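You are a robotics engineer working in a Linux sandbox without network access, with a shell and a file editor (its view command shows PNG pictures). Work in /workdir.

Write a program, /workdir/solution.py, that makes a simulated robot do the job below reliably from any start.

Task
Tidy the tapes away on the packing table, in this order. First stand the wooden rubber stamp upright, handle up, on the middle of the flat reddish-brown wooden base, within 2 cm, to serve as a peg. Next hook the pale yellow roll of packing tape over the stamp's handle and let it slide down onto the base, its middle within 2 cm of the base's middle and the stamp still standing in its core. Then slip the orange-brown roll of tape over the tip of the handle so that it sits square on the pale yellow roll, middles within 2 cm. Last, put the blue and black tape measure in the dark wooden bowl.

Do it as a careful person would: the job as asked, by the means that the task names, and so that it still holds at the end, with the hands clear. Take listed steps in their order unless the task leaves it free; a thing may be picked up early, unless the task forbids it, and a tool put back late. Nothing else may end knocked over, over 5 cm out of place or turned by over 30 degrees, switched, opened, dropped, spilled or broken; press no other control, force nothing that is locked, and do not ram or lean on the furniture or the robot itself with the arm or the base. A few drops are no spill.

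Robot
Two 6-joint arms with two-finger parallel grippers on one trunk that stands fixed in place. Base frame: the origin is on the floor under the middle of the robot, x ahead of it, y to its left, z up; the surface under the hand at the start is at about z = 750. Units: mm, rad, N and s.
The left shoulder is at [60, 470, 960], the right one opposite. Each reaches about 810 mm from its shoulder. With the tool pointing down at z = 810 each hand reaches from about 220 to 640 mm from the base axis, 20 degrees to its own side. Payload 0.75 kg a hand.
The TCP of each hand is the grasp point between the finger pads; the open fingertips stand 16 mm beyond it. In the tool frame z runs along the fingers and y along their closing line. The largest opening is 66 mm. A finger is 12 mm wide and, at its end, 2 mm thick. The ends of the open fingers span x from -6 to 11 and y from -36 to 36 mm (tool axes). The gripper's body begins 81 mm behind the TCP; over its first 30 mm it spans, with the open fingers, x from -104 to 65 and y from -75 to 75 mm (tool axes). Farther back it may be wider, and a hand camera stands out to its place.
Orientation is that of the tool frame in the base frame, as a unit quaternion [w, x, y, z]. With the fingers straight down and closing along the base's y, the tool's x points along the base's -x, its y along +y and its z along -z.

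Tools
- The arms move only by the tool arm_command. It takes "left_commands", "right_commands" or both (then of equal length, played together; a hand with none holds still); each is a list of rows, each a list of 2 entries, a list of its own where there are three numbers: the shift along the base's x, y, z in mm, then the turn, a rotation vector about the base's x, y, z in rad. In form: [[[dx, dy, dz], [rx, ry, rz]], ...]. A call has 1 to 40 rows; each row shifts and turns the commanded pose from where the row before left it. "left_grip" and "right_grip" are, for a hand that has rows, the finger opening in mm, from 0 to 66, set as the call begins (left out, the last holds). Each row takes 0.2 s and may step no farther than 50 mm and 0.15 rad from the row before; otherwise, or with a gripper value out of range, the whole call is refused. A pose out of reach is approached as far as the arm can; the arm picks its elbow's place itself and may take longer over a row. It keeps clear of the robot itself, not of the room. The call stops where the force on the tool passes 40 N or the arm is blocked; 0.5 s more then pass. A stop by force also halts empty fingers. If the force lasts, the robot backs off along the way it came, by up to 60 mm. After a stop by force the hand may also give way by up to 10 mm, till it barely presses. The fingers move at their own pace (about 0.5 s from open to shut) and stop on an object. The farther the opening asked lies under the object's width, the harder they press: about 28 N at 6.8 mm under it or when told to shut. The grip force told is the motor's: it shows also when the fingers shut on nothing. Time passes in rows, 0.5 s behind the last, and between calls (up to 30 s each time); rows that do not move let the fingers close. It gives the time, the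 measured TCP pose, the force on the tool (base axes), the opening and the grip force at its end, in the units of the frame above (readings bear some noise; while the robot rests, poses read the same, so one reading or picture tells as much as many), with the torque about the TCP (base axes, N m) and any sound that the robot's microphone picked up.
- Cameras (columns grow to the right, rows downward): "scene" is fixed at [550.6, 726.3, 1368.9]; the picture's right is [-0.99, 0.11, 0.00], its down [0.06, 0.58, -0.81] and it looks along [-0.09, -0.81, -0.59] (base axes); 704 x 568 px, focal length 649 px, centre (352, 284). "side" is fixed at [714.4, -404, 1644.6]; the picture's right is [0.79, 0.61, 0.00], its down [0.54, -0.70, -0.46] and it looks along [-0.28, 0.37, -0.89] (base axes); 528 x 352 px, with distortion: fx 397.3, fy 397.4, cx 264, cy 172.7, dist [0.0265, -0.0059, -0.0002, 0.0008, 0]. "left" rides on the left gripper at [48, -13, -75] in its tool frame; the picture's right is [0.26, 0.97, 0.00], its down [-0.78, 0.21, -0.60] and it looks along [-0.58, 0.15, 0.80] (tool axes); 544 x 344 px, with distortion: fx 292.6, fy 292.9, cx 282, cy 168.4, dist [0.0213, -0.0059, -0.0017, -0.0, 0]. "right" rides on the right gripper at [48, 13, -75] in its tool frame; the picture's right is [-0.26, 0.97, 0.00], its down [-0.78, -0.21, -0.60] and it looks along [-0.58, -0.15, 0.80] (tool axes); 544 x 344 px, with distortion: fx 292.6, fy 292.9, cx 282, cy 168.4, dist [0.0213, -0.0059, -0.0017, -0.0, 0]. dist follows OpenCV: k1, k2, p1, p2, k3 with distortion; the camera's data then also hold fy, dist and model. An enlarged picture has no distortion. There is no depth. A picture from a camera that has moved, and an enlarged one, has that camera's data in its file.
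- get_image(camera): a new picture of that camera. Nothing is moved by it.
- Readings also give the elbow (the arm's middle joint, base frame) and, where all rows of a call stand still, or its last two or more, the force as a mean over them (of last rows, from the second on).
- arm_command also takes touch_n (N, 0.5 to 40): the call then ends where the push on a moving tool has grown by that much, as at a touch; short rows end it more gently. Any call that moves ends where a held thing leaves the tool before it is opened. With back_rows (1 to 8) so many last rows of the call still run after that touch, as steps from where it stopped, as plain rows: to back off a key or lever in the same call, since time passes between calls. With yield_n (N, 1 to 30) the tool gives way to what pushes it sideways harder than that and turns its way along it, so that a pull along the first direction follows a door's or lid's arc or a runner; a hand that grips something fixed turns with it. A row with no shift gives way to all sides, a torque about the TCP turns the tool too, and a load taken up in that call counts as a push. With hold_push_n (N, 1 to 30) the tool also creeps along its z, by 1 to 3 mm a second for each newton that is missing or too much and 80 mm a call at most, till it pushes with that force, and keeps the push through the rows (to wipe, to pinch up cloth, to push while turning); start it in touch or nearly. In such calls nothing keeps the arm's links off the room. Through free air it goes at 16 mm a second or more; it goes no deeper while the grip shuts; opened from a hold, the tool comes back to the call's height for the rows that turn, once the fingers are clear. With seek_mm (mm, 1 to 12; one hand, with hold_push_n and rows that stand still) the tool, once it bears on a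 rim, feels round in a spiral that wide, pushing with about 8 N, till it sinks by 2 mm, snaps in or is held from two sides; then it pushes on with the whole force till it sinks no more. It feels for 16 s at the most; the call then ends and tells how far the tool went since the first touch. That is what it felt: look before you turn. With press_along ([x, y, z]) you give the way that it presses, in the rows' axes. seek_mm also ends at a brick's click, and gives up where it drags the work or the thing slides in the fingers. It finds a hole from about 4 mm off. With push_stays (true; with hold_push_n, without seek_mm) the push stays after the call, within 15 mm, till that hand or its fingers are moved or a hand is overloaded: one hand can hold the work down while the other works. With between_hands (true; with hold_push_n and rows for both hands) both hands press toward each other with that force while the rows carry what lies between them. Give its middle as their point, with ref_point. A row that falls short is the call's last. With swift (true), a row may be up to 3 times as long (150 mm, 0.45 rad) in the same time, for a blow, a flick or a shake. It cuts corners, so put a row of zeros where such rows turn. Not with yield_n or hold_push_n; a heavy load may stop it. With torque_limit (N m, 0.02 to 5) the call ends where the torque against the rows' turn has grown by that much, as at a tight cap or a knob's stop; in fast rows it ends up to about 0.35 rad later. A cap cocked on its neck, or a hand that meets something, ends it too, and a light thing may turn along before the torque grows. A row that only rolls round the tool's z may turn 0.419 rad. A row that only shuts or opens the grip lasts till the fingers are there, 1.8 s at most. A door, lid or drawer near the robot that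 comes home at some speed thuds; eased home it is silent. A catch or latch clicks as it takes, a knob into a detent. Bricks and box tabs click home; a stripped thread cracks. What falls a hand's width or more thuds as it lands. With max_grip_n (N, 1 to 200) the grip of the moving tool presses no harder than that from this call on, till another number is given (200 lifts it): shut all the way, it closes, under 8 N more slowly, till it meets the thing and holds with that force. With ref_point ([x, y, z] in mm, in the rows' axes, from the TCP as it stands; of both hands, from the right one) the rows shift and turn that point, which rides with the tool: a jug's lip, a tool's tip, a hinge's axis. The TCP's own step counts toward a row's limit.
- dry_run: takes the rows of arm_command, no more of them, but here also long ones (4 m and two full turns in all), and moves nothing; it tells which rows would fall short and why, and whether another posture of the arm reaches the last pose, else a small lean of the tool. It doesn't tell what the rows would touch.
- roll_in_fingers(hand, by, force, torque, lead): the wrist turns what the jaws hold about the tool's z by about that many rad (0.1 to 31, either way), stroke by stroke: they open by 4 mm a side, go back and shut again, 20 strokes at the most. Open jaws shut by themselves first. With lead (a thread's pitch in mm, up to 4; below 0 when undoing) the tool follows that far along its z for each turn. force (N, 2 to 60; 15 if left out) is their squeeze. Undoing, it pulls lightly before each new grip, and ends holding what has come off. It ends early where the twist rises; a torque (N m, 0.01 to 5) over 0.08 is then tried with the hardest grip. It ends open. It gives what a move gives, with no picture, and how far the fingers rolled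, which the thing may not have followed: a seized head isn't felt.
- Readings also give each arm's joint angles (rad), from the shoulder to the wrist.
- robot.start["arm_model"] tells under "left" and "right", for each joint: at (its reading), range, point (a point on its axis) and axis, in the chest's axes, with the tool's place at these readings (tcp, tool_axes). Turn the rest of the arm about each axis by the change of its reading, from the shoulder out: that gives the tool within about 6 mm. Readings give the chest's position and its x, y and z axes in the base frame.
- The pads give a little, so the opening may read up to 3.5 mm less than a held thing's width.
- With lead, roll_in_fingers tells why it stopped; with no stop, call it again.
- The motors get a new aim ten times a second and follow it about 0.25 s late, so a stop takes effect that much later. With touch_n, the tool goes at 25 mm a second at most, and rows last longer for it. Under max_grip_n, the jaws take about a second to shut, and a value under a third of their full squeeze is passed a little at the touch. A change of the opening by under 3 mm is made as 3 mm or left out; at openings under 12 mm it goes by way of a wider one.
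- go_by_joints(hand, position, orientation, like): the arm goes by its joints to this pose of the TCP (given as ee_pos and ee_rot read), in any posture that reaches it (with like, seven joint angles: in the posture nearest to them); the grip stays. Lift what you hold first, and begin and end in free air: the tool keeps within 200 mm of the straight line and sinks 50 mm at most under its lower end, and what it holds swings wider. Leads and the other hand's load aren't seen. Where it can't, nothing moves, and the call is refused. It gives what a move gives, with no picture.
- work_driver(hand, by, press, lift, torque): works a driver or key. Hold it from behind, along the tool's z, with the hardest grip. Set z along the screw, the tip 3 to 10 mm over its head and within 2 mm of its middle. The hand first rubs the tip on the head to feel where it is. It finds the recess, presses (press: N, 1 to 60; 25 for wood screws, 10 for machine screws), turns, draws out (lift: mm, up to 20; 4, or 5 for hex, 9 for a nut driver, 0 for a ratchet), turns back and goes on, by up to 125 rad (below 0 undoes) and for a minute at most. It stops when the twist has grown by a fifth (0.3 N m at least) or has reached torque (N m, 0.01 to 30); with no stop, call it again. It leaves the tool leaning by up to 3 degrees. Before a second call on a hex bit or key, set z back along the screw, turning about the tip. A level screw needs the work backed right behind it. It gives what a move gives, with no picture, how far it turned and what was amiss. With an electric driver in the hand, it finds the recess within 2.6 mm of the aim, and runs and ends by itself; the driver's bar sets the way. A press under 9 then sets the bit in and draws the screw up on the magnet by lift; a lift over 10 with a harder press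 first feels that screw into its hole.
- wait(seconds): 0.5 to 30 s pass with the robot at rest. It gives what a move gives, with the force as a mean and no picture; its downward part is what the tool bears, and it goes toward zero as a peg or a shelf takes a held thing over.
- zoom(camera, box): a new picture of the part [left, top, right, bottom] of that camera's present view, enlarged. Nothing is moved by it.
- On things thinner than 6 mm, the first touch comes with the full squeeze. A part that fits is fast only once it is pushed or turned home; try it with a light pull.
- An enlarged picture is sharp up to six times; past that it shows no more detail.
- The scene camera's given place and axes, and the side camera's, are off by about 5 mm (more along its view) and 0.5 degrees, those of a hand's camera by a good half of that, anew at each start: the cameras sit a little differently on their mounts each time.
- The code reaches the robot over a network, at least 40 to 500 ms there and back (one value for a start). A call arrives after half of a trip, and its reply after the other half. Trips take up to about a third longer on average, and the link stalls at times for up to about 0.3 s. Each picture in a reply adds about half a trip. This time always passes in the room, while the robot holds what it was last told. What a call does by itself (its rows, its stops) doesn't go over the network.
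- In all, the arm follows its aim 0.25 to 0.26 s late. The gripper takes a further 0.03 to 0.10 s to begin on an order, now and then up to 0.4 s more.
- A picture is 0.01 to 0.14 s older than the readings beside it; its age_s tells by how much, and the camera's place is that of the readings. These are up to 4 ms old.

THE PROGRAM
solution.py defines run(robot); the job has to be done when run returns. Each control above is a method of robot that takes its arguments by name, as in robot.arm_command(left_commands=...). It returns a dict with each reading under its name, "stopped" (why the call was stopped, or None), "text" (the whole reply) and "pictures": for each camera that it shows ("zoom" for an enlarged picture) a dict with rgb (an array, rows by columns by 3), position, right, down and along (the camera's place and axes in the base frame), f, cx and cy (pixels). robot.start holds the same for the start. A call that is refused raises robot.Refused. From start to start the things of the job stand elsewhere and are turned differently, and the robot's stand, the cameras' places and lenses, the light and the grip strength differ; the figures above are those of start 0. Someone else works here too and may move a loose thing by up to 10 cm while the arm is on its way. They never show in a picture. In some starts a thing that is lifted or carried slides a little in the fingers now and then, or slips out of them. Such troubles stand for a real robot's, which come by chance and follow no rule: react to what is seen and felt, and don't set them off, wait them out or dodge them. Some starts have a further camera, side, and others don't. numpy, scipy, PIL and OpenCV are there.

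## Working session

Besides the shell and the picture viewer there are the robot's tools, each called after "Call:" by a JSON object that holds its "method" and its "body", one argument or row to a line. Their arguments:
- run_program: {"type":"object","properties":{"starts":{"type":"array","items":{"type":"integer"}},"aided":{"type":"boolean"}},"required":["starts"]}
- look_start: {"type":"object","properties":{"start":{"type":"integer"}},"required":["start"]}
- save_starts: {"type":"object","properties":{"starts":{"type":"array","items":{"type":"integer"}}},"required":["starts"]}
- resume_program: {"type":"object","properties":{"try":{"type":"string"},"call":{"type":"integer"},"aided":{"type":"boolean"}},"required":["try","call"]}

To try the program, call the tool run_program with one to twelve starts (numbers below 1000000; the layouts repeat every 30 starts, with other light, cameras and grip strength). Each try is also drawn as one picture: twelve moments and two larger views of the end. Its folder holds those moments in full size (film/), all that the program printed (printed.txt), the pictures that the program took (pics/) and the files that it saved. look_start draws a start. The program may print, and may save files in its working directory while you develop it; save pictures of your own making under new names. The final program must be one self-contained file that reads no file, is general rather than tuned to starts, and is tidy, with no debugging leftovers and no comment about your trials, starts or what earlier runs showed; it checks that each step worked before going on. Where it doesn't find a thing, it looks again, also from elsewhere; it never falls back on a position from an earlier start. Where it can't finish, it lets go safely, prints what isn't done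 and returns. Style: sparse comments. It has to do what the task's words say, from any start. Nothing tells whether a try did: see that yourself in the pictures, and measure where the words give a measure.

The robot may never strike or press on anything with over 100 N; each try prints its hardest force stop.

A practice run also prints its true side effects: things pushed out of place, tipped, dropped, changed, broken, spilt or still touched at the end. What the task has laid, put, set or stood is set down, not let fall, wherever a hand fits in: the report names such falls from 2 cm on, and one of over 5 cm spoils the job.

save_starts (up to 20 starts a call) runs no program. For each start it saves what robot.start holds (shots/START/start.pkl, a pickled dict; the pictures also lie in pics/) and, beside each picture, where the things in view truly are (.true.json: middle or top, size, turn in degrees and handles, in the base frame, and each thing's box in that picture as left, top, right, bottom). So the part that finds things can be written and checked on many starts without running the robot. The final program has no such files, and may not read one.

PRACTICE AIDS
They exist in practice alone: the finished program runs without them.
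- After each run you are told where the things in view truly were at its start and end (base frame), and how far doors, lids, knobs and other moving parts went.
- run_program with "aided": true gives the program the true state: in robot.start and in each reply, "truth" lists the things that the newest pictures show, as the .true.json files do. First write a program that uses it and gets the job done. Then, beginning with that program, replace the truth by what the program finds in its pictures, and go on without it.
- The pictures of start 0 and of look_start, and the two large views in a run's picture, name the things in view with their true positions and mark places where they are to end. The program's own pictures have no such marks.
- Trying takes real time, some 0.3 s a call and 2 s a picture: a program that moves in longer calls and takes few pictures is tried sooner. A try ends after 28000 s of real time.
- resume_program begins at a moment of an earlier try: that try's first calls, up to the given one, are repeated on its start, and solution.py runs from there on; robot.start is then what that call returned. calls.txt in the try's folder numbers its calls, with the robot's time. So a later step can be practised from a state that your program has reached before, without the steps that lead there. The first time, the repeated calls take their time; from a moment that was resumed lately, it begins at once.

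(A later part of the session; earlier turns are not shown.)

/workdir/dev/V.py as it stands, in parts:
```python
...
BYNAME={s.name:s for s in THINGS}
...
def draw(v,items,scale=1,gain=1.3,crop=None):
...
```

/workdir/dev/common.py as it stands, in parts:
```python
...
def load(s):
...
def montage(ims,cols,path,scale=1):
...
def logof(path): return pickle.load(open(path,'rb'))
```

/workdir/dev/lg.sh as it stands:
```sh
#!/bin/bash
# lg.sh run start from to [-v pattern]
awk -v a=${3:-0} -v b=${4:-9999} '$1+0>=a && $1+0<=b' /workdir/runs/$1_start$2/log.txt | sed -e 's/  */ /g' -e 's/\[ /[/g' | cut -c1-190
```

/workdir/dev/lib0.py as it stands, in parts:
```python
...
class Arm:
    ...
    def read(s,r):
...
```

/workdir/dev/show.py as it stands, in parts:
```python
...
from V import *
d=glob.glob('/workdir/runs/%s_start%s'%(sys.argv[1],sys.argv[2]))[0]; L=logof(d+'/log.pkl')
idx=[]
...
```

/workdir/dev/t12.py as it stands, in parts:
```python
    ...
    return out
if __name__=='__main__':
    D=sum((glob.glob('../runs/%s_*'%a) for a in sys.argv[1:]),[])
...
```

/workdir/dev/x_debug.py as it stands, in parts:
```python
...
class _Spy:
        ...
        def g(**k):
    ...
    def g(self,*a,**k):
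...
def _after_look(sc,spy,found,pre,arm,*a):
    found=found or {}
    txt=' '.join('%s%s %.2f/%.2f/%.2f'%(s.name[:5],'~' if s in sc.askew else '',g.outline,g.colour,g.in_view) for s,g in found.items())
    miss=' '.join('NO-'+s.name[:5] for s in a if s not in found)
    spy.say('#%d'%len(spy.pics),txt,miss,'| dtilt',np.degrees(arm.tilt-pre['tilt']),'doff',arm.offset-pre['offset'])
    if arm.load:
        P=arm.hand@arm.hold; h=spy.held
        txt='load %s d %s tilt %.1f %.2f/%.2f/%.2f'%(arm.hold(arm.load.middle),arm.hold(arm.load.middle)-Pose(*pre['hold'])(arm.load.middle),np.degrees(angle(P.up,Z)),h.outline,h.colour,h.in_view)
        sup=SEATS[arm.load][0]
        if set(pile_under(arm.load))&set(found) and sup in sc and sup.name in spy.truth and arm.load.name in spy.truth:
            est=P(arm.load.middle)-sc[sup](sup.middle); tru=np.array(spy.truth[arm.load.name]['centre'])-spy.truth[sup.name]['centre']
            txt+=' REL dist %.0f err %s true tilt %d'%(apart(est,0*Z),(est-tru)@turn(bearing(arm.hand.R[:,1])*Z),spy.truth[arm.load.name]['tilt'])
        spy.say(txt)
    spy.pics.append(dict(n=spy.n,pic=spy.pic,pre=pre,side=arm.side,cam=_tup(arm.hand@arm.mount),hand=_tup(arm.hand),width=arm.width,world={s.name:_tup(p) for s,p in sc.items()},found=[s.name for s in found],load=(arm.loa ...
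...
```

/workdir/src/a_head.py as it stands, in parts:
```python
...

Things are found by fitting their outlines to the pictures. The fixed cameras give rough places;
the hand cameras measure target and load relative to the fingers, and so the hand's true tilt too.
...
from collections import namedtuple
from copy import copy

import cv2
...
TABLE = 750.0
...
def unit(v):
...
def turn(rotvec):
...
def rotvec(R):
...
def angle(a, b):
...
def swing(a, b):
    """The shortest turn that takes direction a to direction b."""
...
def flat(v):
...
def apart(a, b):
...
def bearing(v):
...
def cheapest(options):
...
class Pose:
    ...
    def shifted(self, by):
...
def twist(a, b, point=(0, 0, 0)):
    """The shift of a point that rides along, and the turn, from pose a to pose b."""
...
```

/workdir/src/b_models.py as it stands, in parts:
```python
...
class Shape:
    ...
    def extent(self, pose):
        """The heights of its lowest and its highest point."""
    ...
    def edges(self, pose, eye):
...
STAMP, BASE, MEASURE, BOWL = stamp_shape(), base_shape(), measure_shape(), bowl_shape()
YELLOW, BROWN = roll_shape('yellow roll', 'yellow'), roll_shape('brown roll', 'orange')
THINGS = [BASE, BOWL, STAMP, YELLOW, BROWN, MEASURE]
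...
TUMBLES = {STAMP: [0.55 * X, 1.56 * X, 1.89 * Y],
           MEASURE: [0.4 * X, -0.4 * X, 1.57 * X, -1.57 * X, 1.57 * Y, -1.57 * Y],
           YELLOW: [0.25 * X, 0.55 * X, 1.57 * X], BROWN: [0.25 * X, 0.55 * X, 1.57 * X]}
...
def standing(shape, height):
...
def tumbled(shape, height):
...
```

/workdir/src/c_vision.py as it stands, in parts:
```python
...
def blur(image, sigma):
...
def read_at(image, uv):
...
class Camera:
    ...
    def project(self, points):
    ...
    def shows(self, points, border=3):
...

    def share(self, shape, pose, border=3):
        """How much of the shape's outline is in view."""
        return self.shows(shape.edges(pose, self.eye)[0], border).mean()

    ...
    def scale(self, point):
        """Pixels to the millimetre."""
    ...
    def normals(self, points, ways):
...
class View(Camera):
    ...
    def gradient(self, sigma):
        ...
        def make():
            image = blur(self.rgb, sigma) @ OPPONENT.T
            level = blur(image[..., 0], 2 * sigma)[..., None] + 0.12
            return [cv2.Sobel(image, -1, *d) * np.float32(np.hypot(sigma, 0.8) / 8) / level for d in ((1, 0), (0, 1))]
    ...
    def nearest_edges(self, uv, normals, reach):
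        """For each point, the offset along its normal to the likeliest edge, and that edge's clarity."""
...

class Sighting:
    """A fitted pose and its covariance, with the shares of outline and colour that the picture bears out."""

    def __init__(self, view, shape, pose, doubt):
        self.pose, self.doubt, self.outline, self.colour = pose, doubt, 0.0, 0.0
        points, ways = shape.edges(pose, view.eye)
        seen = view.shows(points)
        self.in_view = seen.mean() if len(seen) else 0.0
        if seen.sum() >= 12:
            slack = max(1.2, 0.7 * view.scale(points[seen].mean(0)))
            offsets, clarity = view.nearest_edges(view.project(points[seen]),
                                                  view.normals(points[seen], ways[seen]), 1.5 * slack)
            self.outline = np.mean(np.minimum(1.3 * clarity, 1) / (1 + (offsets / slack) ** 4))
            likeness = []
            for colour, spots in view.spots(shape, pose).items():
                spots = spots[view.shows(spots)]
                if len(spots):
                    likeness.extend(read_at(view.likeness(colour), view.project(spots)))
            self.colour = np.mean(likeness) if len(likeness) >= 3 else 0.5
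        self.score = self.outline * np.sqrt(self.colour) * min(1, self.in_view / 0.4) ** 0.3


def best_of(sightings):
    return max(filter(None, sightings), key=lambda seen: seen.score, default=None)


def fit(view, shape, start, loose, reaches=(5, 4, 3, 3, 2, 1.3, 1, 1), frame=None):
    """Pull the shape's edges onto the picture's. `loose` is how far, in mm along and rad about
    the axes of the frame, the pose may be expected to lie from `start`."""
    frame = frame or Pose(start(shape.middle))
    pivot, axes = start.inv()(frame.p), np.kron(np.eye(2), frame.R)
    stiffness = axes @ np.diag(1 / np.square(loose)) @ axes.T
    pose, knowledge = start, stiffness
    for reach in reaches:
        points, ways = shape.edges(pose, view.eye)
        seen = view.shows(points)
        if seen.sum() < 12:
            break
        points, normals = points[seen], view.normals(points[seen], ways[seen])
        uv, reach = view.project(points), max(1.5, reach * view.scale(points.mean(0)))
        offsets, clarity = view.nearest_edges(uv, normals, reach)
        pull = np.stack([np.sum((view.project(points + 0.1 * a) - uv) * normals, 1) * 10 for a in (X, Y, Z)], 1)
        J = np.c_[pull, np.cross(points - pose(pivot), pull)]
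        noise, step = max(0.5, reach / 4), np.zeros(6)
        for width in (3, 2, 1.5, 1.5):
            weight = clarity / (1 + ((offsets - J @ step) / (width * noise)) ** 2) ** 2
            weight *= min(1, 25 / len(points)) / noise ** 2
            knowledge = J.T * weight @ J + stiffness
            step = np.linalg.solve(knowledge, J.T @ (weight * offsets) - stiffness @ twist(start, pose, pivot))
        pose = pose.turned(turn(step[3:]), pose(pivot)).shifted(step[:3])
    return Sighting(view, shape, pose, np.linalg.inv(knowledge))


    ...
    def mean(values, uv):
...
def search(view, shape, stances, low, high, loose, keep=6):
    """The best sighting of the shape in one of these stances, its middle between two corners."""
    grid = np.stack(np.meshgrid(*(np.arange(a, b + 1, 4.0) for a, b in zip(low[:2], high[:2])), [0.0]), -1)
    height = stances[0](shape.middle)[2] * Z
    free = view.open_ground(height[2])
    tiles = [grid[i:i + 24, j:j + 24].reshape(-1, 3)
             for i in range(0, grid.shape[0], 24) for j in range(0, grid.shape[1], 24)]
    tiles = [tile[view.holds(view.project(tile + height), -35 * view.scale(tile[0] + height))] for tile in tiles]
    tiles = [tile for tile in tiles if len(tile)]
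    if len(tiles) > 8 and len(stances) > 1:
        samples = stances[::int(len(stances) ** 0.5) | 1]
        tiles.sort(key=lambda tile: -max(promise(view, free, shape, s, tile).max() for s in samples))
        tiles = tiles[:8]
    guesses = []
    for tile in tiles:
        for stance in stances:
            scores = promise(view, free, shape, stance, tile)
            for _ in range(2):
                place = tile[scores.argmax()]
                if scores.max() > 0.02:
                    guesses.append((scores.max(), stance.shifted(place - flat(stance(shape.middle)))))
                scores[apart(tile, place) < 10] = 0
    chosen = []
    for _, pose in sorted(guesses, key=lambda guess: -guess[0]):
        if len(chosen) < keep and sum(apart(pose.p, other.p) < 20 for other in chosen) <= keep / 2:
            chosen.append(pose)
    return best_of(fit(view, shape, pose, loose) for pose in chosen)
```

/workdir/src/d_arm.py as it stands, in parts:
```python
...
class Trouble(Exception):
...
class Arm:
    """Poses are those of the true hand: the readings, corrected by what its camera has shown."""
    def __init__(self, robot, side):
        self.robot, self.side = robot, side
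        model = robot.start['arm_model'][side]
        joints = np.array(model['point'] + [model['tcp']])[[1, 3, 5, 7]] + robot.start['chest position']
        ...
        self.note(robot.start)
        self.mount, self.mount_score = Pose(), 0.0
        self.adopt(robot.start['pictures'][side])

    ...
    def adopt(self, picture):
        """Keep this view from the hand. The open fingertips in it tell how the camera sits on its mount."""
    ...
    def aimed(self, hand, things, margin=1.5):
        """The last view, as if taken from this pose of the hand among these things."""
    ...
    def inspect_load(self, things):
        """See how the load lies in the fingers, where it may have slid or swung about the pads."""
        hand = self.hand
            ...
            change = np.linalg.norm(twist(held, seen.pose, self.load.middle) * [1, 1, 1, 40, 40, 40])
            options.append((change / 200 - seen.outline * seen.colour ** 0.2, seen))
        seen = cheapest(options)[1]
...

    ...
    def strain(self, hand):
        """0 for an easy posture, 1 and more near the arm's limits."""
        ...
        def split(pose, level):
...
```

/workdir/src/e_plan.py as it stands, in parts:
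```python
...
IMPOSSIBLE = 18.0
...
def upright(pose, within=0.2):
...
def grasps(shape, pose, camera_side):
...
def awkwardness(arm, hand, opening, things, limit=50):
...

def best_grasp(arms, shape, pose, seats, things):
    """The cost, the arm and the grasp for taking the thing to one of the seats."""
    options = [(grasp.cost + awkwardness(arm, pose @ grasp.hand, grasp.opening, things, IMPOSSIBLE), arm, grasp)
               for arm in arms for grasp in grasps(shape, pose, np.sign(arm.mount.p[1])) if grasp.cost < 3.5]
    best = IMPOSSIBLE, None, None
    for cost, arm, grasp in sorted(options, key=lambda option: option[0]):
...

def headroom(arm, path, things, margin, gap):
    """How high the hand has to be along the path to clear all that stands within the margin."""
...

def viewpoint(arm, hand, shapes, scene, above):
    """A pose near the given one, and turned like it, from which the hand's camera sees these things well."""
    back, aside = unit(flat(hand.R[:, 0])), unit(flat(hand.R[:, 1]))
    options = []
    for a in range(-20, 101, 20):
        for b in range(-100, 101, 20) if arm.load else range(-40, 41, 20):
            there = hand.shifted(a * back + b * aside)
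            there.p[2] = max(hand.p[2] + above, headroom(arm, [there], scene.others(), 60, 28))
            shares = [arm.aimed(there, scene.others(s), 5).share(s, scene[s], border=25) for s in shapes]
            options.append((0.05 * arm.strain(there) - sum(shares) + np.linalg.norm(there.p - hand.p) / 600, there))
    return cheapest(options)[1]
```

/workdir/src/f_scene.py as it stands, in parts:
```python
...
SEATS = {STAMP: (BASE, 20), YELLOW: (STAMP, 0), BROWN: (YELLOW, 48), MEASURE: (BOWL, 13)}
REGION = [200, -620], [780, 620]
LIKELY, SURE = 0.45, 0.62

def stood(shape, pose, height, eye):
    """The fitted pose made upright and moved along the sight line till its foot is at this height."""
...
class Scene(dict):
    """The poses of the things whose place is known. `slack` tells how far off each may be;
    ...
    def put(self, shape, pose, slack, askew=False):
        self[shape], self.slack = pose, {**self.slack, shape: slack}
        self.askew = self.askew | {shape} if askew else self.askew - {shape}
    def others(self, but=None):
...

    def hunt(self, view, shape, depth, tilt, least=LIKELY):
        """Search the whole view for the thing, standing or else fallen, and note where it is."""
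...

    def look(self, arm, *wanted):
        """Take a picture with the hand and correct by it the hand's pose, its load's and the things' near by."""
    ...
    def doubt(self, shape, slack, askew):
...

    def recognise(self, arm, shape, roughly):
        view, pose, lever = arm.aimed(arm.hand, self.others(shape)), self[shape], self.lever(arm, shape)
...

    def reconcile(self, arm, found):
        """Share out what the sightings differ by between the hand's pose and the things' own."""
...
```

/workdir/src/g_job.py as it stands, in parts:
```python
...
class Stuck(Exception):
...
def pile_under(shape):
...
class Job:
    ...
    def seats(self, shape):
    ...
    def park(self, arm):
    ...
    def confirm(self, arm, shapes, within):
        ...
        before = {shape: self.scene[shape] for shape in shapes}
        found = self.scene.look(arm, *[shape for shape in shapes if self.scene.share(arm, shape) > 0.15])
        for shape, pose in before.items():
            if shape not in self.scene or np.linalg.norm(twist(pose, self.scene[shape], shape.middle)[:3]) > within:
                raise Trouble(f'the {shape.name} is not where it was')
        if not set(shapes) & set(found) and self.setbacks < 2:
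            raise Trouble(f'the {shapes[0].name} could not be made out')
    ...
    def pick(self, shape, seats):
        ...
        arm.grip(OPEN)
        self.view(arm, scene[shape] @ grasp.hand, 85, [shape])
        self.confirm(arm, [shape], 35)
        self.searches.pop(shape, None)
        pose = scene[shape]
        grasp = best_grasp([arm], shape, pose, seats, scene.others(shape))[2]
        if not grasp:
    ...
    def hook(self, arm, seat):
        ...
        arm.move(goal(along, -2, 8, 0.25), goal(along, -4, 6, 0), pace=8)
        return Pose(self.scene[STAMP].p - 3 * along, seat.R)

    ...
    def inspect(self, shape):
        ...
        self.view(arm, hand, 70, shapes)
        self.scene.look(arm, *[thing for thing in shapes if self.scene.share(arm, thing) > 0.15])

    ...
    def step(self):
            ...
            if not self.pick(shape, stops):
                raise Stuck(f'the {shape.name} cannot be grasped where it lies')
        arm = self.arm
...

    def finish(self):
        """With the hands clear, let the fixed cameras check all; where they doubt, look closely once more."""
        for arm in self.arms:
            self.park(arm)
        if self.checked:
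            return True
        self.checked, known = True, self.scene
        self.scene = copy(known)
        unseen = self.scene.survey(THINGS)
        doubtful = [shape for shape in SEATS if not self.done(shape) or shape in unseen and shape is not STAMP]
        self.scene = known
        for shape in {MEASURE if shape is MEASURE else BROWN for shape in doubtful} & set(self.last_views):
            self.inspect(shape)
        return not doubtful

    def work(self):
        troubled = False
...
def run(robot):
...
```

View /workdir/dev/a.png

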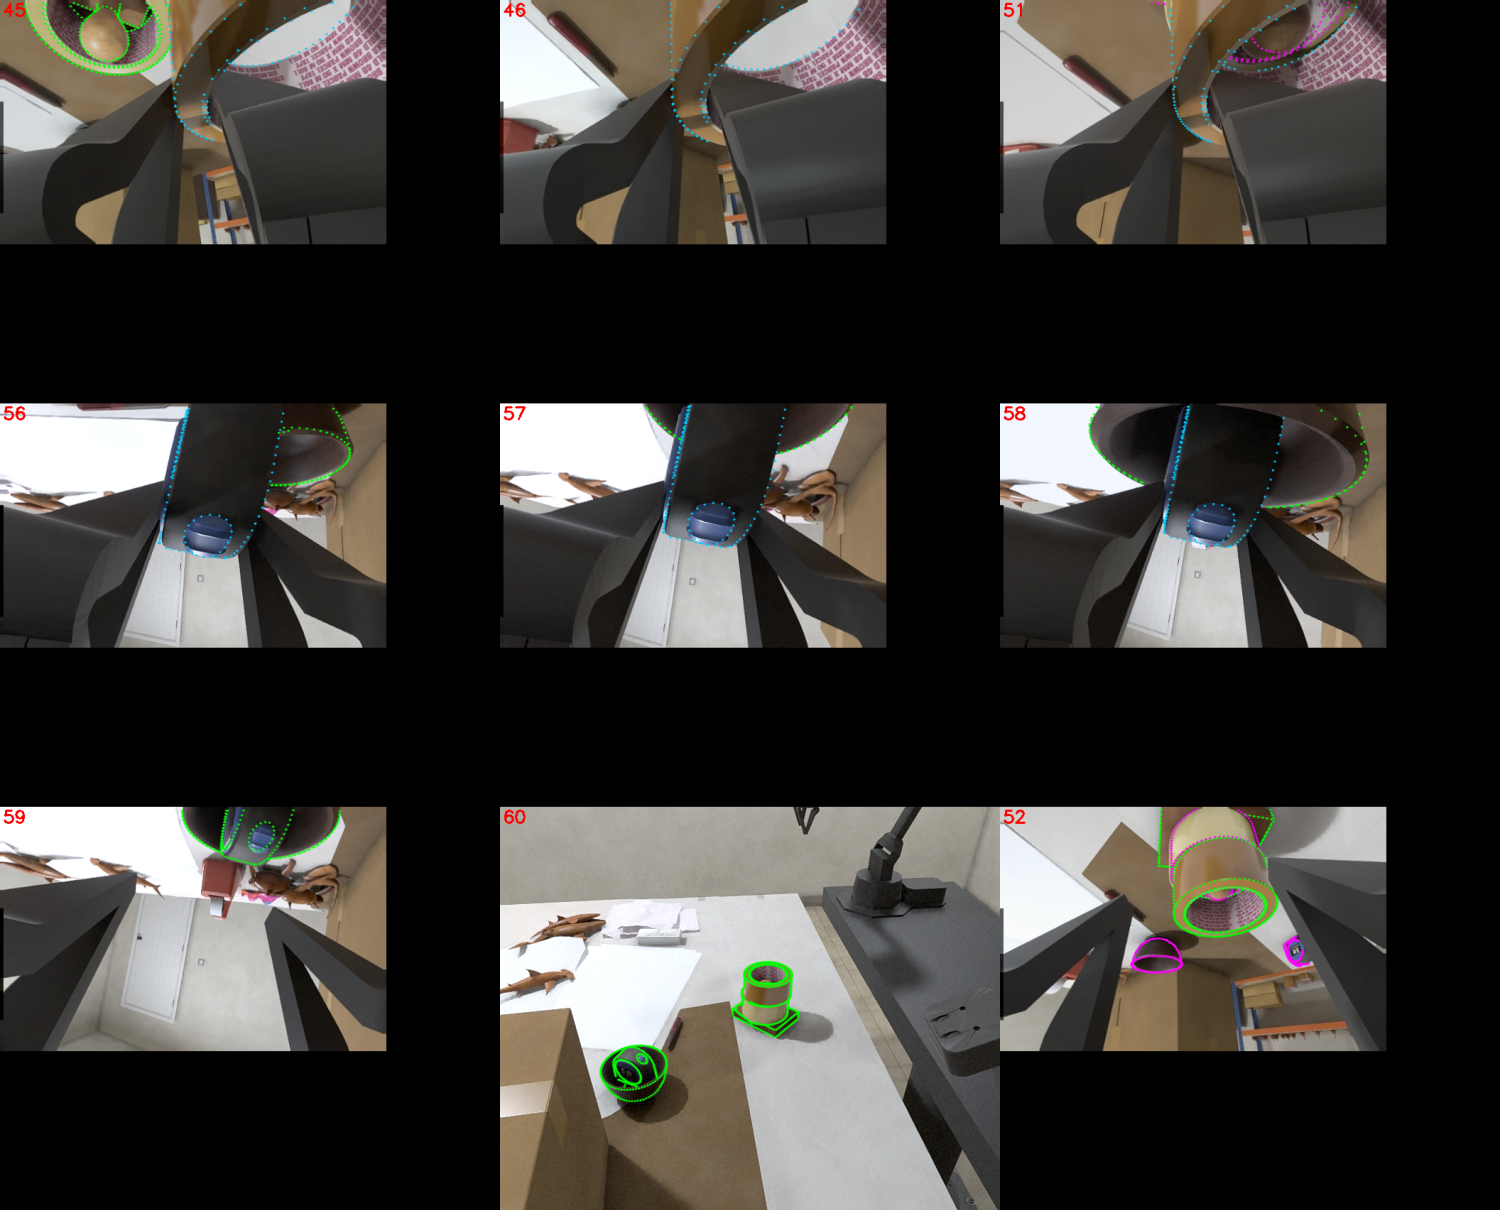

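```bash
cd /workdir/dev; ./lg.sh 014 3 10 62 | grep -v -e PICK -e PLACE -e INSPECT | cut -c1-150 | awk '!/ mv / || ($1>=18 && $1<=26) || ($1>=44 && $1<=56)'
```

```text
012 TRUE stamp [296, -282, 789] yaw 89 tilt 2 foot 750
013 TRUE stamp [295, -283, 816] yaw 88 tilt 2 foot 776
014 #3 | dtilt [0. 0. 0.] doff [0. 0. 0.]
014 load [13.7 0.6 25.1] d [1.7 0.6 -0.9] tilt 1.5 0.87/0.59/0.69
015 TRUE stamp [297, -281, 859] yaw 88 tilt 2 foot 819
016 TRUE stamp [263, 64, 846] yaw -155 tilt 4 foot 805
017 #4 base 0.82/0.87/0.65 brown 0.72/0.85/0.49 | dtilt [-1.6 0.7 -4.2] doff [-10.2 -3. -11.6]
017 load [14.1 0.5 24.3] d [0.4 -0.1 -0.8] tilt 2.4 0.82/0.81/0.69 REL dist 117 err [10.8 5.5 0.5] true tilt 4
018 mv r 8 [116 -27 -13] -> [374.7 49.8 868.5] F [-14 -20 -2] w 29.3 
018 TRUE stamp [375, 41, 832] yaw -150 tilt 3 foot 791
019 mv r 2 [-4 -2 -14] -> [374. 48.2 858.4] F [4 4 5] w 29.3 
019 TRUE stamp [374, 39, 822] yaw -149 tilt 2 foot 782
020 #5 base 1.00/0.94/0.28 | dtilt [-0.2 0.3 0.2] doff [4. -0.5 1.9]
020 load [14.1 0.5 25. ] d [-0. -0. 0.8] tilt 0.2 0.81/0.83/0.70 REL dist 5 err [3.3 1.8 0.9] true tilt 2
021 mv r 2 [-3 5 26] -> [369.1 51. 857. ] F [13 19 -5] w 29.3 
021 TRUE stamp [369, 42, 820] yaw -150 tilt 2 foot 780
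022 mv r 2 [2 -3 -3] -> [368.1 49.2 854.9] F [8 14 -7] w 29.3 
022 TRUE stamp [368, 40, 818] yaw -149 tilt 3 foot 778
023 #6 base 1.00/0.93/0.29 | dtilt [0.2 0.3 0. ] doff [-0.1 -0.1 -0.2]
023 load [14.3 0.6 23.8] d [0.2 0.1 -1.3] tilt 0.1 0.81/0.89/0.69 REL dist 2 err [3.9 3. 2.4] true tilt 3
024 mv r 5 [0 -4 -44] -> [370.5 49.8 845.7] F [0 1 9] w 29.2 
024 TRUE stamp [371, 41, 810] yaw -150 tilt 1 foot 770
025 mv r 2 [0 1 9] -> [370.4 49.5 845.4] F [1 2 4] w 29.2 
026 mv r 3 [0 0 0] -> [370.4 49.3 845.1] F [0 2 2] w 38.2 
030 #7 base 0.93/0.97/0.90 yello 0.86/0.99/0.34 stamp 0.75/0.95/1.00 | dtilt [1.5 0.5 0. ] doff [2.1 -0. -1.4]
030 world base [364 39 760] bowl [440 404 778] yello [381 -106 774] brown [338 195 774] tape [298 326 784] stamp [369 40 809]
034 #8 yello 0.76/0.91/1.00 | dtilt [-0. -0.2 0.2] doff [-1.6 -0.3 2.7]
038 #9 yello 0.89/0.76/0.29 | dtilt [0.3 0.4 -0. ] doff [0.4 -0.1 -0.2]
041 TRUE yello [383, -106, 799] yaw -163 tilt 1 foot 774
042 #10 | dtilt [0. 0. 0.] doff [0. 0. 0.]
042 load [7.3 43.6 18.4] d [1.3 -0.3 -0.5] tilt 2.6 0.87/0.64/0.17
043 TRUE yello [389, -102, 900] yaw -164 tilt 1 foot 875
044 mv r 11 [-93 72 -19] -> [330.1 -49.4 931.4] F [-9 -18 -5] w 11.0 
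044 TRUE yello [328, -12, 904] yaw 150 tilt 3 foot 876
045 #11 stamp 0.76/0.84/0.72 | dtilt [-0.6 -1. -1. ] doff [5.5 2.1 0.3]
045 load [8.1 43.9 17.4] d [0.8 0.4 -1. ] tilt 1.1 0.82/0.44/0.18 REL dist 68 err [3. 2.3 1.2] true tilt 3
046 mv r 5 [50 50 -4] -> [377.9 1.1 924.5] F [-14 -22 -6] w 11.0 
046 TRUE yello [373, 39, 897] yaw 152 tilt 2 foot 870
047 mv r 3 [0 -2 -39] -> [379.1 1.5 891.2] F [2 4 5] w 11.0 
047 TRUE yello [374, 38, 863] yaw 153 tilt 2 foot 837
048 hunt stamp False stamp [368 39 809]
048 #12 stamp 0.80/0.71/0.21 | dtilt [-0.2 0.1 0.4] doff [0.9 -1.2 -0.9]
048 load [8.1 43.8 17.8] d [0. -0.2 0.4] tilt 0.8 0.93/0.42/0.18 REL dist 3 err [1.2 1. 0.7] true tilt 2
048 HOOK right
049 mv r 7 [-17 -1 -13] -> [362.7 -5.2 853.6] F [12 20 -5] w 11.0 
049 TRUE yello [361, 36, 830] yaw 152 tilt 16 foot 788
050 hunt stamp False stamp [368 40 809]
050 #13 stamp 0.78/0.46/0.40 | dtilt [0.1 0. 0.2] doff [-1.7 1.4 1.4]
050 load [8. 43.6 18.6] d [-0.2 -0.2 0.8] tilt 14.0 0.93/0.62/0.16 REL dist 13 err [2.1 1.9 -0.5] true tilt 16
051 mv r 2 [4 -2 -2] -> [363.9 -6.2 851.7] F [10 20 -5] w 11.0 
052 mv r 5 [0 -4 -42] -> [366.2 -7.4 834.2] F [1 4 5] w 11.0 
052 TRUE yello [364, 34, 812] yaw 152 tilt 16 foot 770
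053 mv r 15 [18 13 -4] -> [381.3 4.7 825.3] F [-14 -20 0] w 11.0 
053 TRUE stamp [373, 41, 809] yaw -150 tilt 0 foot 770
053 TRUE yello [376, 41, 798] yaw 152 tilt 2 foot 773
054 mv r 4 [-1 -5 -15] -> [383.5 3.5 820.6] F [0 1 9] w 11.0 
054 TRUE yello [378, 40, 794] yaw 153 tilt 0 foot 770
055 mv r 2 [0 2 7] -> [383.7 3.4 820.6] F [-6 -7 4] w 11.0 
056 mv r 3 [0 0 0] -> [383.6 3.2 819.1] F [4 8 3] w 20.0 
061 #14 base 0.86/0.52/0.44 stamp 0.77/0.76/0.68 yello 0.72/0.93/0.81 | dtilt [0.5 0.1 -0.7] doff [1.2 -0.8 -1. ]
061 world base [363 40 760] bowl [440 404 778] brown [338 195 774] tape [298 326 784] stamp [369 39 809] yello [375 39 794]
```

```bash
cd /workdir/dev; python show.py 014 3 1 2 4 6; ./lg.sh 014 3 0 10 | grep '#'; python - <<'E'
from V import *
L=logof('/workdir/runs/014_start3/log.pkl')
for i in (0,4,5,7): print(i,np.degrees(bearing(L[i]['world']['base'][1][:,0])), L[i]['truth']['base']['yaw'])
E
```

```text
000 #0 world base [359 41 760] bowl [440 404 778] stamp [294 -279 789] yello [378 -104 774] brown [334 189 774] tape [298 326 784] missing []
004 #1 stamp 0.70/0.89/1.00 | dtilt [-2.9 1.9 0.4] doff [-4.2 -3.6 -0.5]
009 #2 stamp 0.95/0.79/0.32 | dtilt [0. -0.9 2. ] doff [8.4 1.9 2.7]
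0 79.51724442633572 80.0
4 80.09390439926479 80.0
5 80.17837001036636 80.0
7 79.36436118682937 80.0
```

View /workdir/dev/a.png

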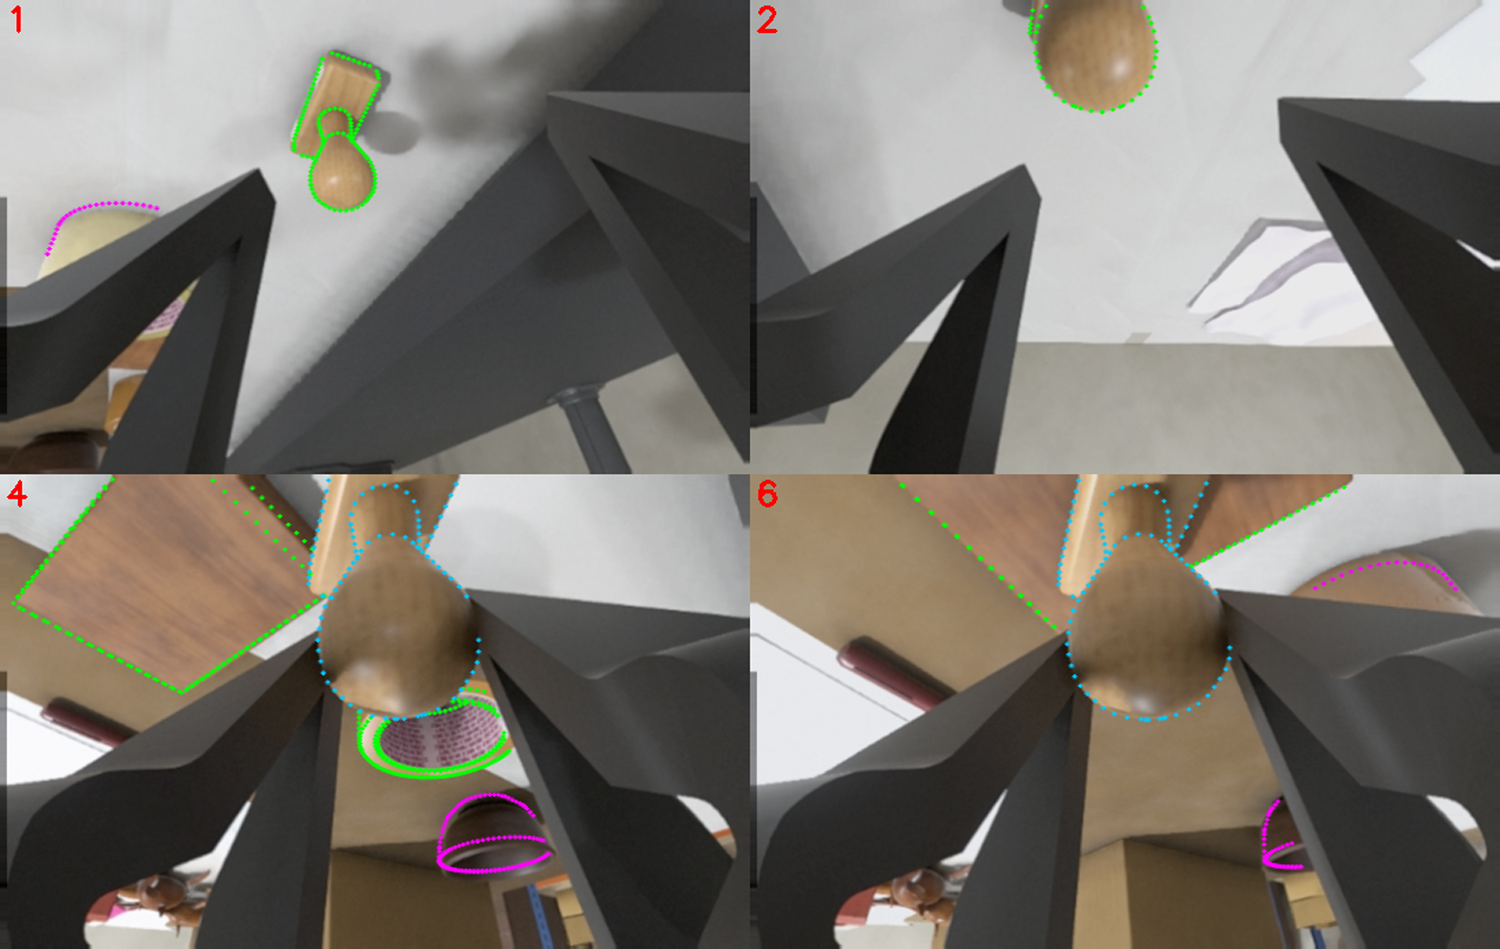

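```bash
cd /workdir; python - <<'E'
p='src/c_vision.py'; s=open(p).read()
s=s.replace("level = blur(image[..., 0], 2 * sigma)[..., None] + 0.12","level = blur(cv2.dilate(image[..., 0], np.ones((9, 9))), sigma)[..., None] + 0.08")
i=s.index('class Sighting'); j=s.index('def fit(')
s=s[:i]+'''class Sighting:
    """A fitted pose and its covariance. `match` tells how well the picture bears out a thing that
    is expected there, in shadow or half hidden; `score` is the stricter measure for a free search."""

    def __init__(self, view, shape, pose, doubt):
        self.pose, self.doubt, self.outline, self.colour = pose, doubt, 0.0, 0.0
        points, ways = shape.edges(pose, view.eye)
        seen = view.shows(points)
        self.in_view = seen.mean() if len(seen) else 0.0
        if seen.sum() >= 12:
            points, centre = points[seen], points[seen].mean(0)
            slack = max(1.2, 0.7 * view.scale(centre))
            offsets, clarity = view.nearest_edges(view.project(points), view.normals(points, ways[seen]), 1.5 * slack)
            self.outline = np.mean(np.minimum(1.3 * clarity, 1) / (1 + (offsets / slack) ** 4))
            likeness = []
            for colour, spots in view.spots(shape, pose).items():
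                spots = spots[view.shows(spots)]
                if len(spots):
                    likeness.extend(read_at(view.likeness(colour), view.project(spots)))
            self.colour = np.mean(likeness) if len(likeness) >= 3 else 0.5
            # Distance is told by size, which an outline gives only to a third of a millimetre.
            self.doubt[:3, :3] += np.outer(centre - view.eye, centre - view.eye) * 0.1 / points.var(0).sum()
        self.match = self.outline * self.colour ** 0.2 * min(1, self.in_view / 0.2)
        self.score = self.outline * self.colour ** 0.5 * min(1, self.in_view / 0.6)


'''+s[j:]
s=s.replace('''"""The best sighting of the shape in one of these stances, its middle between two corners."""''','''"""The likeliest sightings of the shape in one of these stances, its middle between two corners."""''')
s=s.replace("    return best_of(fit(view, shape, pose, loose) for pose in chosen)","    return [fit(view, shape, pose, loose) for pose in chosen]")
open(p,'w').write(s)

p='src/f_scene.py'; s=open(p).read()
s=s.replace("LIKELY, SURE = 0.45, 0.62","LIKELY, SURE = 0.48, 0.62")
s=s.replace("REGION = [200, -620], [780, 620]","REGION = np.array([[200, -620], [780, 620]])")
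i=s.index('    def hunt('); j=s.index('    def share(')
s=s[:i]+'''    def hunt(self, view, shape, region, depth, tilt, least=LIKELY):
        """Search the region for the thing, standing or else fallen, and note where it is."""
        support, height = SEATS.get(shape, (None, 0))
        places = [(TABLE, *region)]
        if support in self:
            seat = self[support].p
            places.append((seat[2] + height, seat - 40, seat + 40))
        options = [(0, None, None)]
        for height, low, high in places:
            for seen in search(view, shape, standing(shape, height), low, high, [50, 50, depth, tilt, tilt, 0.3]):
                if upright(seen.pose, 0.05 + 2 * tilt) and abs(seen.pose.p[2] - height) < 3 * depth:
                    pose = stood(shape, seen.pose, height, view.eye)
                    options.append((-seen.score - 0.05 * (height > TABLE), pose, False))
        if shape in TUMBLES and cheapest(options)[0] > -SURE:
            for height in TABLE, TABLE + 20:
                stances = standing(shape, height) + tumbled(shape, height)
                for seen in search(view, shape, stances, *region, [50, 50, 4 + depth, 0.15, 0.15, 0.3], keep=16):
                    if -8 < shape.extent(seen.pose)[0] - TABLE < 75:
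                        options.append((0.08 - seen.score, seen.pose, True))
        score, pose, askew = cheapest(options)
        if -score > least:
            self.put(shape, pose, 12 if askew else 6, askew)
        return -score > least

    def survey(self, shapes, pictures=None):
        """Look for these things with the fixed cameras; tell which of them were not seen."""
        missing = list(shapes)
        for name in [name for name in ('scene', 'side') if name in self.robot.start['pictures']]:
            if missing:
                view = View((pictures or self.robot.get_image(camera=name)['pictures'])[name])
                for shape in list(missing):
                    view.blockers = [(other, pose, 1.0) for other, pose in self.others(shape)]
                    if self.hunt(view, shape, REGION, 1, 0.005):
                        missing.remove(shape)
        return missing

    def look(self, arm, *wanted):
        """Take a picture with the hand and correct by it the hand's pose, its load's and the things' near by."""
        arm.adopt(self.robot.get_image(camera=arm.side)['pictures'][arm.side])
        if arm.load:
            arm.inspect_load(self.others())
        near = {shape: self.recognise(arm, shape) for shape, pose in self.items()
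                if shape in wanted or apart(pose.p, arm.hand.p) < 220 and self.share(arm, shape) > 0.3}
        sure = {shape: seen for shape, seen in near.items() if seen.match > SURE}
        self.reconcile(arm, sure)
        found = {shape: self.recognise(arm, shape) for shape in sure}
        for shape in (shape for shape in wanted if shape not in sure):
            match = near[shape].match if shape in near else 0
            centre, span = (self[shape].p, 140) if shape in self else (arm.hand.p, 300)
            region = np.clip([centre[:2] - span, centre[:2] + span], *REGION)
            depth, tilt = 2 * np.sqrt(np.diag(arm.doubt)[2:4])
            view = arm.aimed(arm.hand, self.others(shape))
            if self.hunt(view, shape, region, 1 + depth, tilt, max(match, LIKELY)) or match > LIKELY:
                found[shape] = self.recognise(arm, shape)
            elif shape in self and self.share(arm, shape) > 0.25:
                del self[shape]
        self.reconcile(arm, found)
        return found

'''+s[j:]
i=s.index('    def recognise('); j=s.index('    def reconcile(')
s=s[:i]+'''    def recognise(self, arm, shape):
        """The best sighting of the thing about where the hand's camera should see it."""
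        view, pose, lever = arm.aimed(arm.hand, self.others(shape)), self[shape], self.lever(arm, shape)
        own = self.doubt(shape, self.slack[shape], shape in self.askew)
        spread = np.sqrt(np.diag(lever @ arm.doubt @ lever.T + own))
        loose = np.r_[30, 30, 2 * spread[2:5], 0.2]
        middle, span = pose(shape.middle), 8 + 3 * spread[:2].max()
        options = [fit(view, shape, pose, loose)] + search(view, shape, [pose], middle - span, middle + span, loose, 4)
        best = max(options, key=lambda seen: seen.match).pose
        ray = best(shape.middle) - view.eye
        options += [fit(view, shape, best.shifted(k * spread[2] * ray / ray[2]), loose) for k in (-1.2, 0, 1.2)]
        return max(options, key=lambda seen: seen.match - apart(seen.pose.p, pose.p) / span / 20)

'''+s[j:]
open(p,'w').write(s)

p='src/e_plan.py'; s=open(p).read()
i=s.index('def viewpoint(')
s=s[:i]+'''def viewpoint(arm, hand, shapes, scene, above):
    """A pose near the given one, and turned much like it, from which the hand's camera sees these things well."""
    back, aside = unit(flat(hand.R[:, 0])), unit(flat(hand.R[:, 1]))
    options = []
    for righted in (0, 0.45) if angle(hand.up, -Z) > 0.4 else (0,):
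        R = turn(righted * rotvec(swing(hand.up, -Z))) @ hand.R
        for a in range(-20, 161, 30):
            for b in range(-120, 121, 30) if arm.load else (-30, 0, 30):
                there = Pose(hand.p + a * back + b * aside, R)
                there.p[2] = max(hand.p[2] + above, headroom(arm, [there], scene.others(), 60, 28))
                cost = 0.05 * arm.strain(there) + np.linalg.norm(there.p - hand.p) / 700 + 0.2 * righted
                if there.p[0] > 230 and cost < 1:
                    cost -= sum(arm.aimed(there, scene.others(s), 5).share(s, scene[s], border=25) for s in shapes)
                options.append((cost, there))
    return cheapest(options)[1]
'''
s=s.replace('''def best_grasp(arms, shape, pose, seats, things):
    """The cost, the arm and the grasp for taking the thing to one of the seats."""
    options = [(grasp.cost + awkwardness(arm, pose @ grasp.hand, grasp.opening, things, IMPOSSIBLE), arm, grasp)
               for arm in arms for grasp in grasps(shape, pose, np.sign(arm.mount.p[1])) if grasp.cost < 3.5]
''','''def best_grasp(arms, shape, pose, seats, things, like=None):
    """The cost, the arm and the grasp for taking the thing to one of the seats, with the hand turned like that one."""
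    options = []
    for arm in arms:
        for grasp in grasps(shape, pose, np.sign(arm.mount.p[1])):
            hand = pose @ grasp.hand
            cost = grasp.cost + (np.linalg.norm(twist(like, hand)[3:]) if like else 0)
            if cost < 4:
                options.append((cost + awkwardness(arm, hand, grasp.opening, things, IMPOSSIBLE), arm, grasp))
''')
open(p,'w').write(s)

p='src/g_job.py'; s=open(p).read()
s=s.replace('''        found = self.scene.look(arm, *[shape for shape in shapes if self.scene.share(arm, shape) > 0.15])
        for shape, pose in before.items():''','''        wanted = [shape for shape in shapes if self.scene.share(arm, shape) > 0.18]
        found = self.scene.look(arm, *wanted)
        for shape, pose in before.items():''')
s=s.replace("if not set(shapes) & set(found) and self.setbacks < 2:","if wanted and not set(shapes) & set(found) and self.setbacks < 2:")
s=s.replace('''        self.view(arm, scene[shape] @ grasp.hand, 85, [shape])
''','''        hand = scene[shape] @ grasp.hand
        self.view(arm, hand, 85, [shape])
''')
s=s.replace("best_grasp([arm], shape, pose, seats, scene.others(shape))[2]","best_grasp([arm], shape, pose, seats, scene.others(shape), hand)[2]")
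s=s.replace('''                raise Stuck(f'the {shape.name} cannot be grasped where it lies')''','''                del self.scene[shape]
                raise Trouble(f'the {shape.name} cannot be grasped as it seems to lie')''')
s=s.replace("return Pose(self.scene[STAMP].p - 3 * along, seat.R)","return Pose(self.scene[STAMP].p - 2 * along, seat.R)")
s=s.replace("self.scene.share(arm, thing) > 0.15","self.scene.share(arm, thing) > 0.25")
i=s.index('    def finish('); j=s.index('    def work(')
s=s[:i]+'''    def finish(self):
        """With the hands clear, let a fixed camera check all; where it doubts, look closely once more."""
        for arm in self.arms:
            self.park(arm)
        if self.checked:
            return True
        self.checked = True
        doubtful = {MEASURE if shape in (MEASURE, BOWL) else BROWN for shape in self.scene.unconfirmed()}
        for shape in doubtful & set(self.last_views):
            self.inspect(shape)
        return not doubtful

'''+s[j:]
open(p,'w').write(s)

p='src/f_scene.py'; s=open(p).read()
s=s.replace('''    def look(self, arm, *wanted):''','''    def unconfirmed(self):
        """The things that the scene camera should see, but does not, where they are thought to be."""
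        view, missing = View(self.robot.get_image(camera='scene')['pictures']['scene']), []
        for shape, pose in self.items():
            view.blockers = [(other, at, 1.0) for other, at in self.others(shape)]
            if shape is not STAMP and view.share(shape, pose) > 0.25:
                middle = pose(shape.middle)
                options = search(view, shape, [pose], middle - 12, middle + 12, [6, 6, 2, 0.03, 0.03, 0.1], 4)
                if max([seen.match for seen in options], default=0) < LIKELY:
                    missing.append(shape)
        return missing

    def look(self, arm, *wanted):''')
s=s.replace("self[shape], self.slack = pose, {**self.slack, shape: slack}","self[shape], self.slack[shape] = pose, slack")
open(p,'w').write(s)
p='src/a_head.py'; s=open(p).read()
s=s.replace('from copy import copy\n','')
open(p,'w').write(s)
p='src/d_arm.py'; s=open(p).read()
s=s.replace("options.append((change / 200 - seen.outline * seen.colour ** 0.2, seen))","options.append((change / 200 - seen.outline * seen.colour ** 0.2, seen))")
open(p,'w').write(s)
E
cat > dev/replay.py <<'E'
# replay logged looks: replay.py run[:start[:idx,idx]] ... ; -v prints each; -d draws
from V import *
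class Fake:
    def __init__(s,pic): s.pic=pic; s.start={'pictures':{}}
    def get_image(s,camera): return {'pictures':{camera:s.pic}}
def restore(r):
    q=r['pre']; rb=Fake(r['pic']); sc=Scene(rb)
    for n,p in q['world'].items(): sc.put(BYNAME[n],Pose(*p),q['slack'][n],n in q['askew'])
    a=Arm.__new__(Arm); a.robot=rb; a.side=q['side']; a.shoulder=np.array([60,470 if a.side=='left' else -470,960.]); a.links=np.array([306,300,200.])
    a.reading=Pose(*q['reading']); a.offset=q['offset'].copy(); a.tilt=q['tilt'].copy(); a.doubt=q['doubt'].copy(); a.mount=Pose(*q['mount']); a.mount_score=q['mount_score']; a.width=q['width']
    a.load=BYNAME[q['load']] if q['load'] else None; a.hold=Pose(*q['hold']) if q['load'] else None
    return sc,a,[BYNAME[n] for n in q['wanted']]
if __name__=='__main__':
    args=[a for a in sys.argv[1:] if a[0]!='-']; V='-v' in sys.argv; D='-d' in sys.argv
    rel={}; ims=[]; M=[]
    hunts=[]; h0=Scene.hunt
    def h(self,view,shape,*a):
        r=h0(self,view,shape,*a); hunts.append((shape.name[:5],r)); return r
    Scene.hunt=h
    for arg in args:
        run,*rest=arg.split(':')
        for d in sorted(glob.glob('/workdir/runs/%s_start%s'%(run,rest[0] if rest else '*'))):
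            if not glob.glob(d+'/log.pkl'): continue
            L=logof(d+'/log.pkl')
            for i,r in enumerate(L):
                if not r['side'] or len(rest)>1 and str(i) not in rest[1].split(','): continue
                sc,a,w=restore(r); hunts.clear(); found=sc.look(a,*w); T=r['truth']
                txt='%s #%d '%(d.split('/')[-1],i)+' '.join('%s%s %.2f/%.2f/%.2f'%(s.name[:5],'~' if s in sc.askew else '',g.outline,g.colour,g.in_view) for s,g in found.items())
                M+=[(s.name,g.match) for s,g in found.items()]
                odd=bool(hunts)
                if hunts: txt+=' HUNT %s'%hunts
                for s in found:
                    if s.name in T and np.linalg.norm(sc[s](s.middle)-T[s.name]['centre'])>30: txt+=' WRONG '+s.name; odd=True
                if a.load:
                    sup=SEATS[a.load][0]; P=a.hand@a.hold
                    if set(pile_under(a.load))&set(found) and sup in sc and sup.name in T and a.load.name in T:
                        est=P(a.load.middle)-sc[sup](sup.middle); e=(est-np.array(T[a.load.name]['centre'])+T[sup.name]['centre'])@turn(bearing(a.hand.R[:,1])*Z)
                        rel.setdefault((a.load.name[:5],'near' if apart(est,0*Z)<30 else 'far'),[]).append(np.r_[e,np.degrees(angle(P.up,Z))-T[a.load.name]['tilt']]); txt+=' REL %s'%e
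                        odd|=np.linalg.norm(e)>8
                if V or odd: print(txt)
                if D:
                    v=a.view; items=[(s,p,(0,255,0) if s in found else (255,0,255)) for s,p in sc.items()]+([(a.load,a.hand@a.hold,(0,200,255))] if a.load else [])
                    a.aimed(a.hand,sc.others()); im=draw(v,items); cv2.putText(im,str(i),(4,22),0,.8,(255,0,0),2); ims.append(im)
    for k,v in sorted(rel.items()): v=np.array(v); print(k,len(v),'mean',v.mean(0),'sd',v.std(0))
    if not V:
        for s in THINGS: print(s.name,np.round(np.percentile([m for n,m in M if n==s.name] or [0],[0,10,50]),2).tolist(),end='; ')
    if D: n=len(ims); cols=1 if n==1 else 2 if n<=4 else 3; montage(ims,cols,'/workdir/dev/a.png',min(1.4,1500/(cols*544)))
E
cd dev; export OMP_NUM_THREADS=1; (python replay.py 014:0 > /tmp/a.txt & python replay.py 014:2 014:3 014:17 >/tmp/b.txt; wait); cat /tmp/a.txt; echo; cat /tmp/b.txt
```

```text
014_start0 #13 stamp 0.62/0.28/0.44 HUNT [('stamp', np.False_)] REL [-0.1  1.1  2.2]
014_start0 #17 stamp 0.82/0.89/0.86 HUNT [('stamp', np.True_)]
014_start0 #23 stamp 0.60/0.39/0.55 HUNT [('stamp', np.False_)] REL [-0.   0.7  1.7]
014_start0 #27  HUNT [('stamp', np.False_)]
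014_start0 #28 base 0.94/0.95/0.94 stamp 0.83/0.95/1.00 HUNT [('stamp', np.True_)]
014_start0 #41 base 0.93/0.69/0.46 yello 0.88/0.88/0.74 stamp 0.80/0.82/0.72 HUNT [('stamp', np.True_)]
014_start0 #56 bowl 0.81/0.80/0.44 REL [-3.5  5.4  5. ]
('brown', 'far') 3 mean [-1.9  1.7  2.5 -0.7] sd [1.2 0.7 0.9 1.4]
('stamp', 'far') 2 mean [ 0.5  0.3 -1.2  0.6] sd [0.1 0.4 1.  0. ]
('stamp', 'near') 3 mean [0.4 0.4 0.4 0.2] sd [0.6 0.6 0.6 0.5]
('tape ', 'far') 1 mean [-3.5  5.4  5.  -2.3] sd [0. 0. 0. 0.]
('tape ', 'near') 2 mean [ 0.3  1.5  0.7 -1.1] sd [1.4 4.2 0.7 0.8]
('yello', 'far') 3 mean [ 0.1  1.9  0.5 -0.8] sd [0.7 1.5 1.2 0.7]
('yello', 'near') 6 mean [ 0.   2.1  3.4 -0.6] sd [0.7 1.5 1.5 1.4]
base [0.86, 0.89, 0.94]; bowl [0.76, 0.76, 0.79]; stamp [0.48, 0.67, 0.79]; yellow roll [0.75, 0.78, 0.85]; brown roll [0.76, 0.79, 0.86]; tape measure [0.69, 0.69, 0.7]; 
014_start2 #14 base 0.89/0.40/0.37 yello 0.78/0.90/0.82 stamp 0.77/0.68/0.78 HUNT [('stamp', np.True_)]
014_start2 #19 stamp 0.85/0.20/0.62 HUNT [('stamp', np.False_)] REL [-1.5 -0.6 -2. ]
014_start2 #20 stamp 0.81/0.38/0.60 HUNT [('stamp', np.True_)] REL [ -2.5  -1.5 -11.2]
014_start2 #21 yello 0.93/0.87/0.43 stamp 0.84/0.72/0.70 HUNT [('stamp', np.True_)] REL [ 0.4 -1.1 -0.6]
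014_start2 #31 bowl 0.92/0.76/0.75 tape ~ 0.66/0.72/1.00 HUNT [('tape ', np.False_)]
014_start17 #14 stamp 0.75/0.63/0.62 yello 0.81/0.91/0.75 base 0.84/0.34/0.38 HUNT [('base', np.False_)]
014_start17 #15 stamp 0.80/0.64/0.66 yello 0.84/0.92/0.87 HUNT [('base', np.False_)]
014_start17 #18  HUNT [('brown', np.False_)]
('brown', 'far') 3 mean [ 0.2 -0.6  0.1  0.2] sd [0.7 0.7 0.5 0.3]
('brown', 'near') 6 mean [-0.8 -0.8 -2.5 -0.2] sd [1.  0.8 3.9 0.4]
('stamp', 'far') 3 mean [2.  2.9 1.1 0.1] sd [0.4 1.8 1.  0.5]
('stamp', 'near') 6 mean [ 3.   0.8  0.2 -1.3] sd [1.8 1.5 1.3 0.9]
('tape ', 'far') 2 mean [-2.1 -1.5  3.7 -1. ] sd [0.6 0.8 1.8 1.7]
('tape ', 'near') 4 mean [-1.3 -0.   2.3 -0.8] sd [2.1 1.1 1.6 2.4]
('yello', 'far') 3 mean [ 1.3  0.4  1.4 -0.2] sd [0.7 1.5 1.2 0.5]
('yello', 'near') 6 mean [ 0.1  1.5  2.3 -0.8] sd [1.1 1.5 1.9 0.5]
base [0.68, 0.76, 0.94]; bowl [0.76, 0.76, 0.84]; stamp [0.61, 0.67, 0.74]; yellow roll [0.76, 0.77, 0.85]; brown roll [0.79, 0.79, 0.84]; tape measure [0.62, 0.68, 0.8]; 
```

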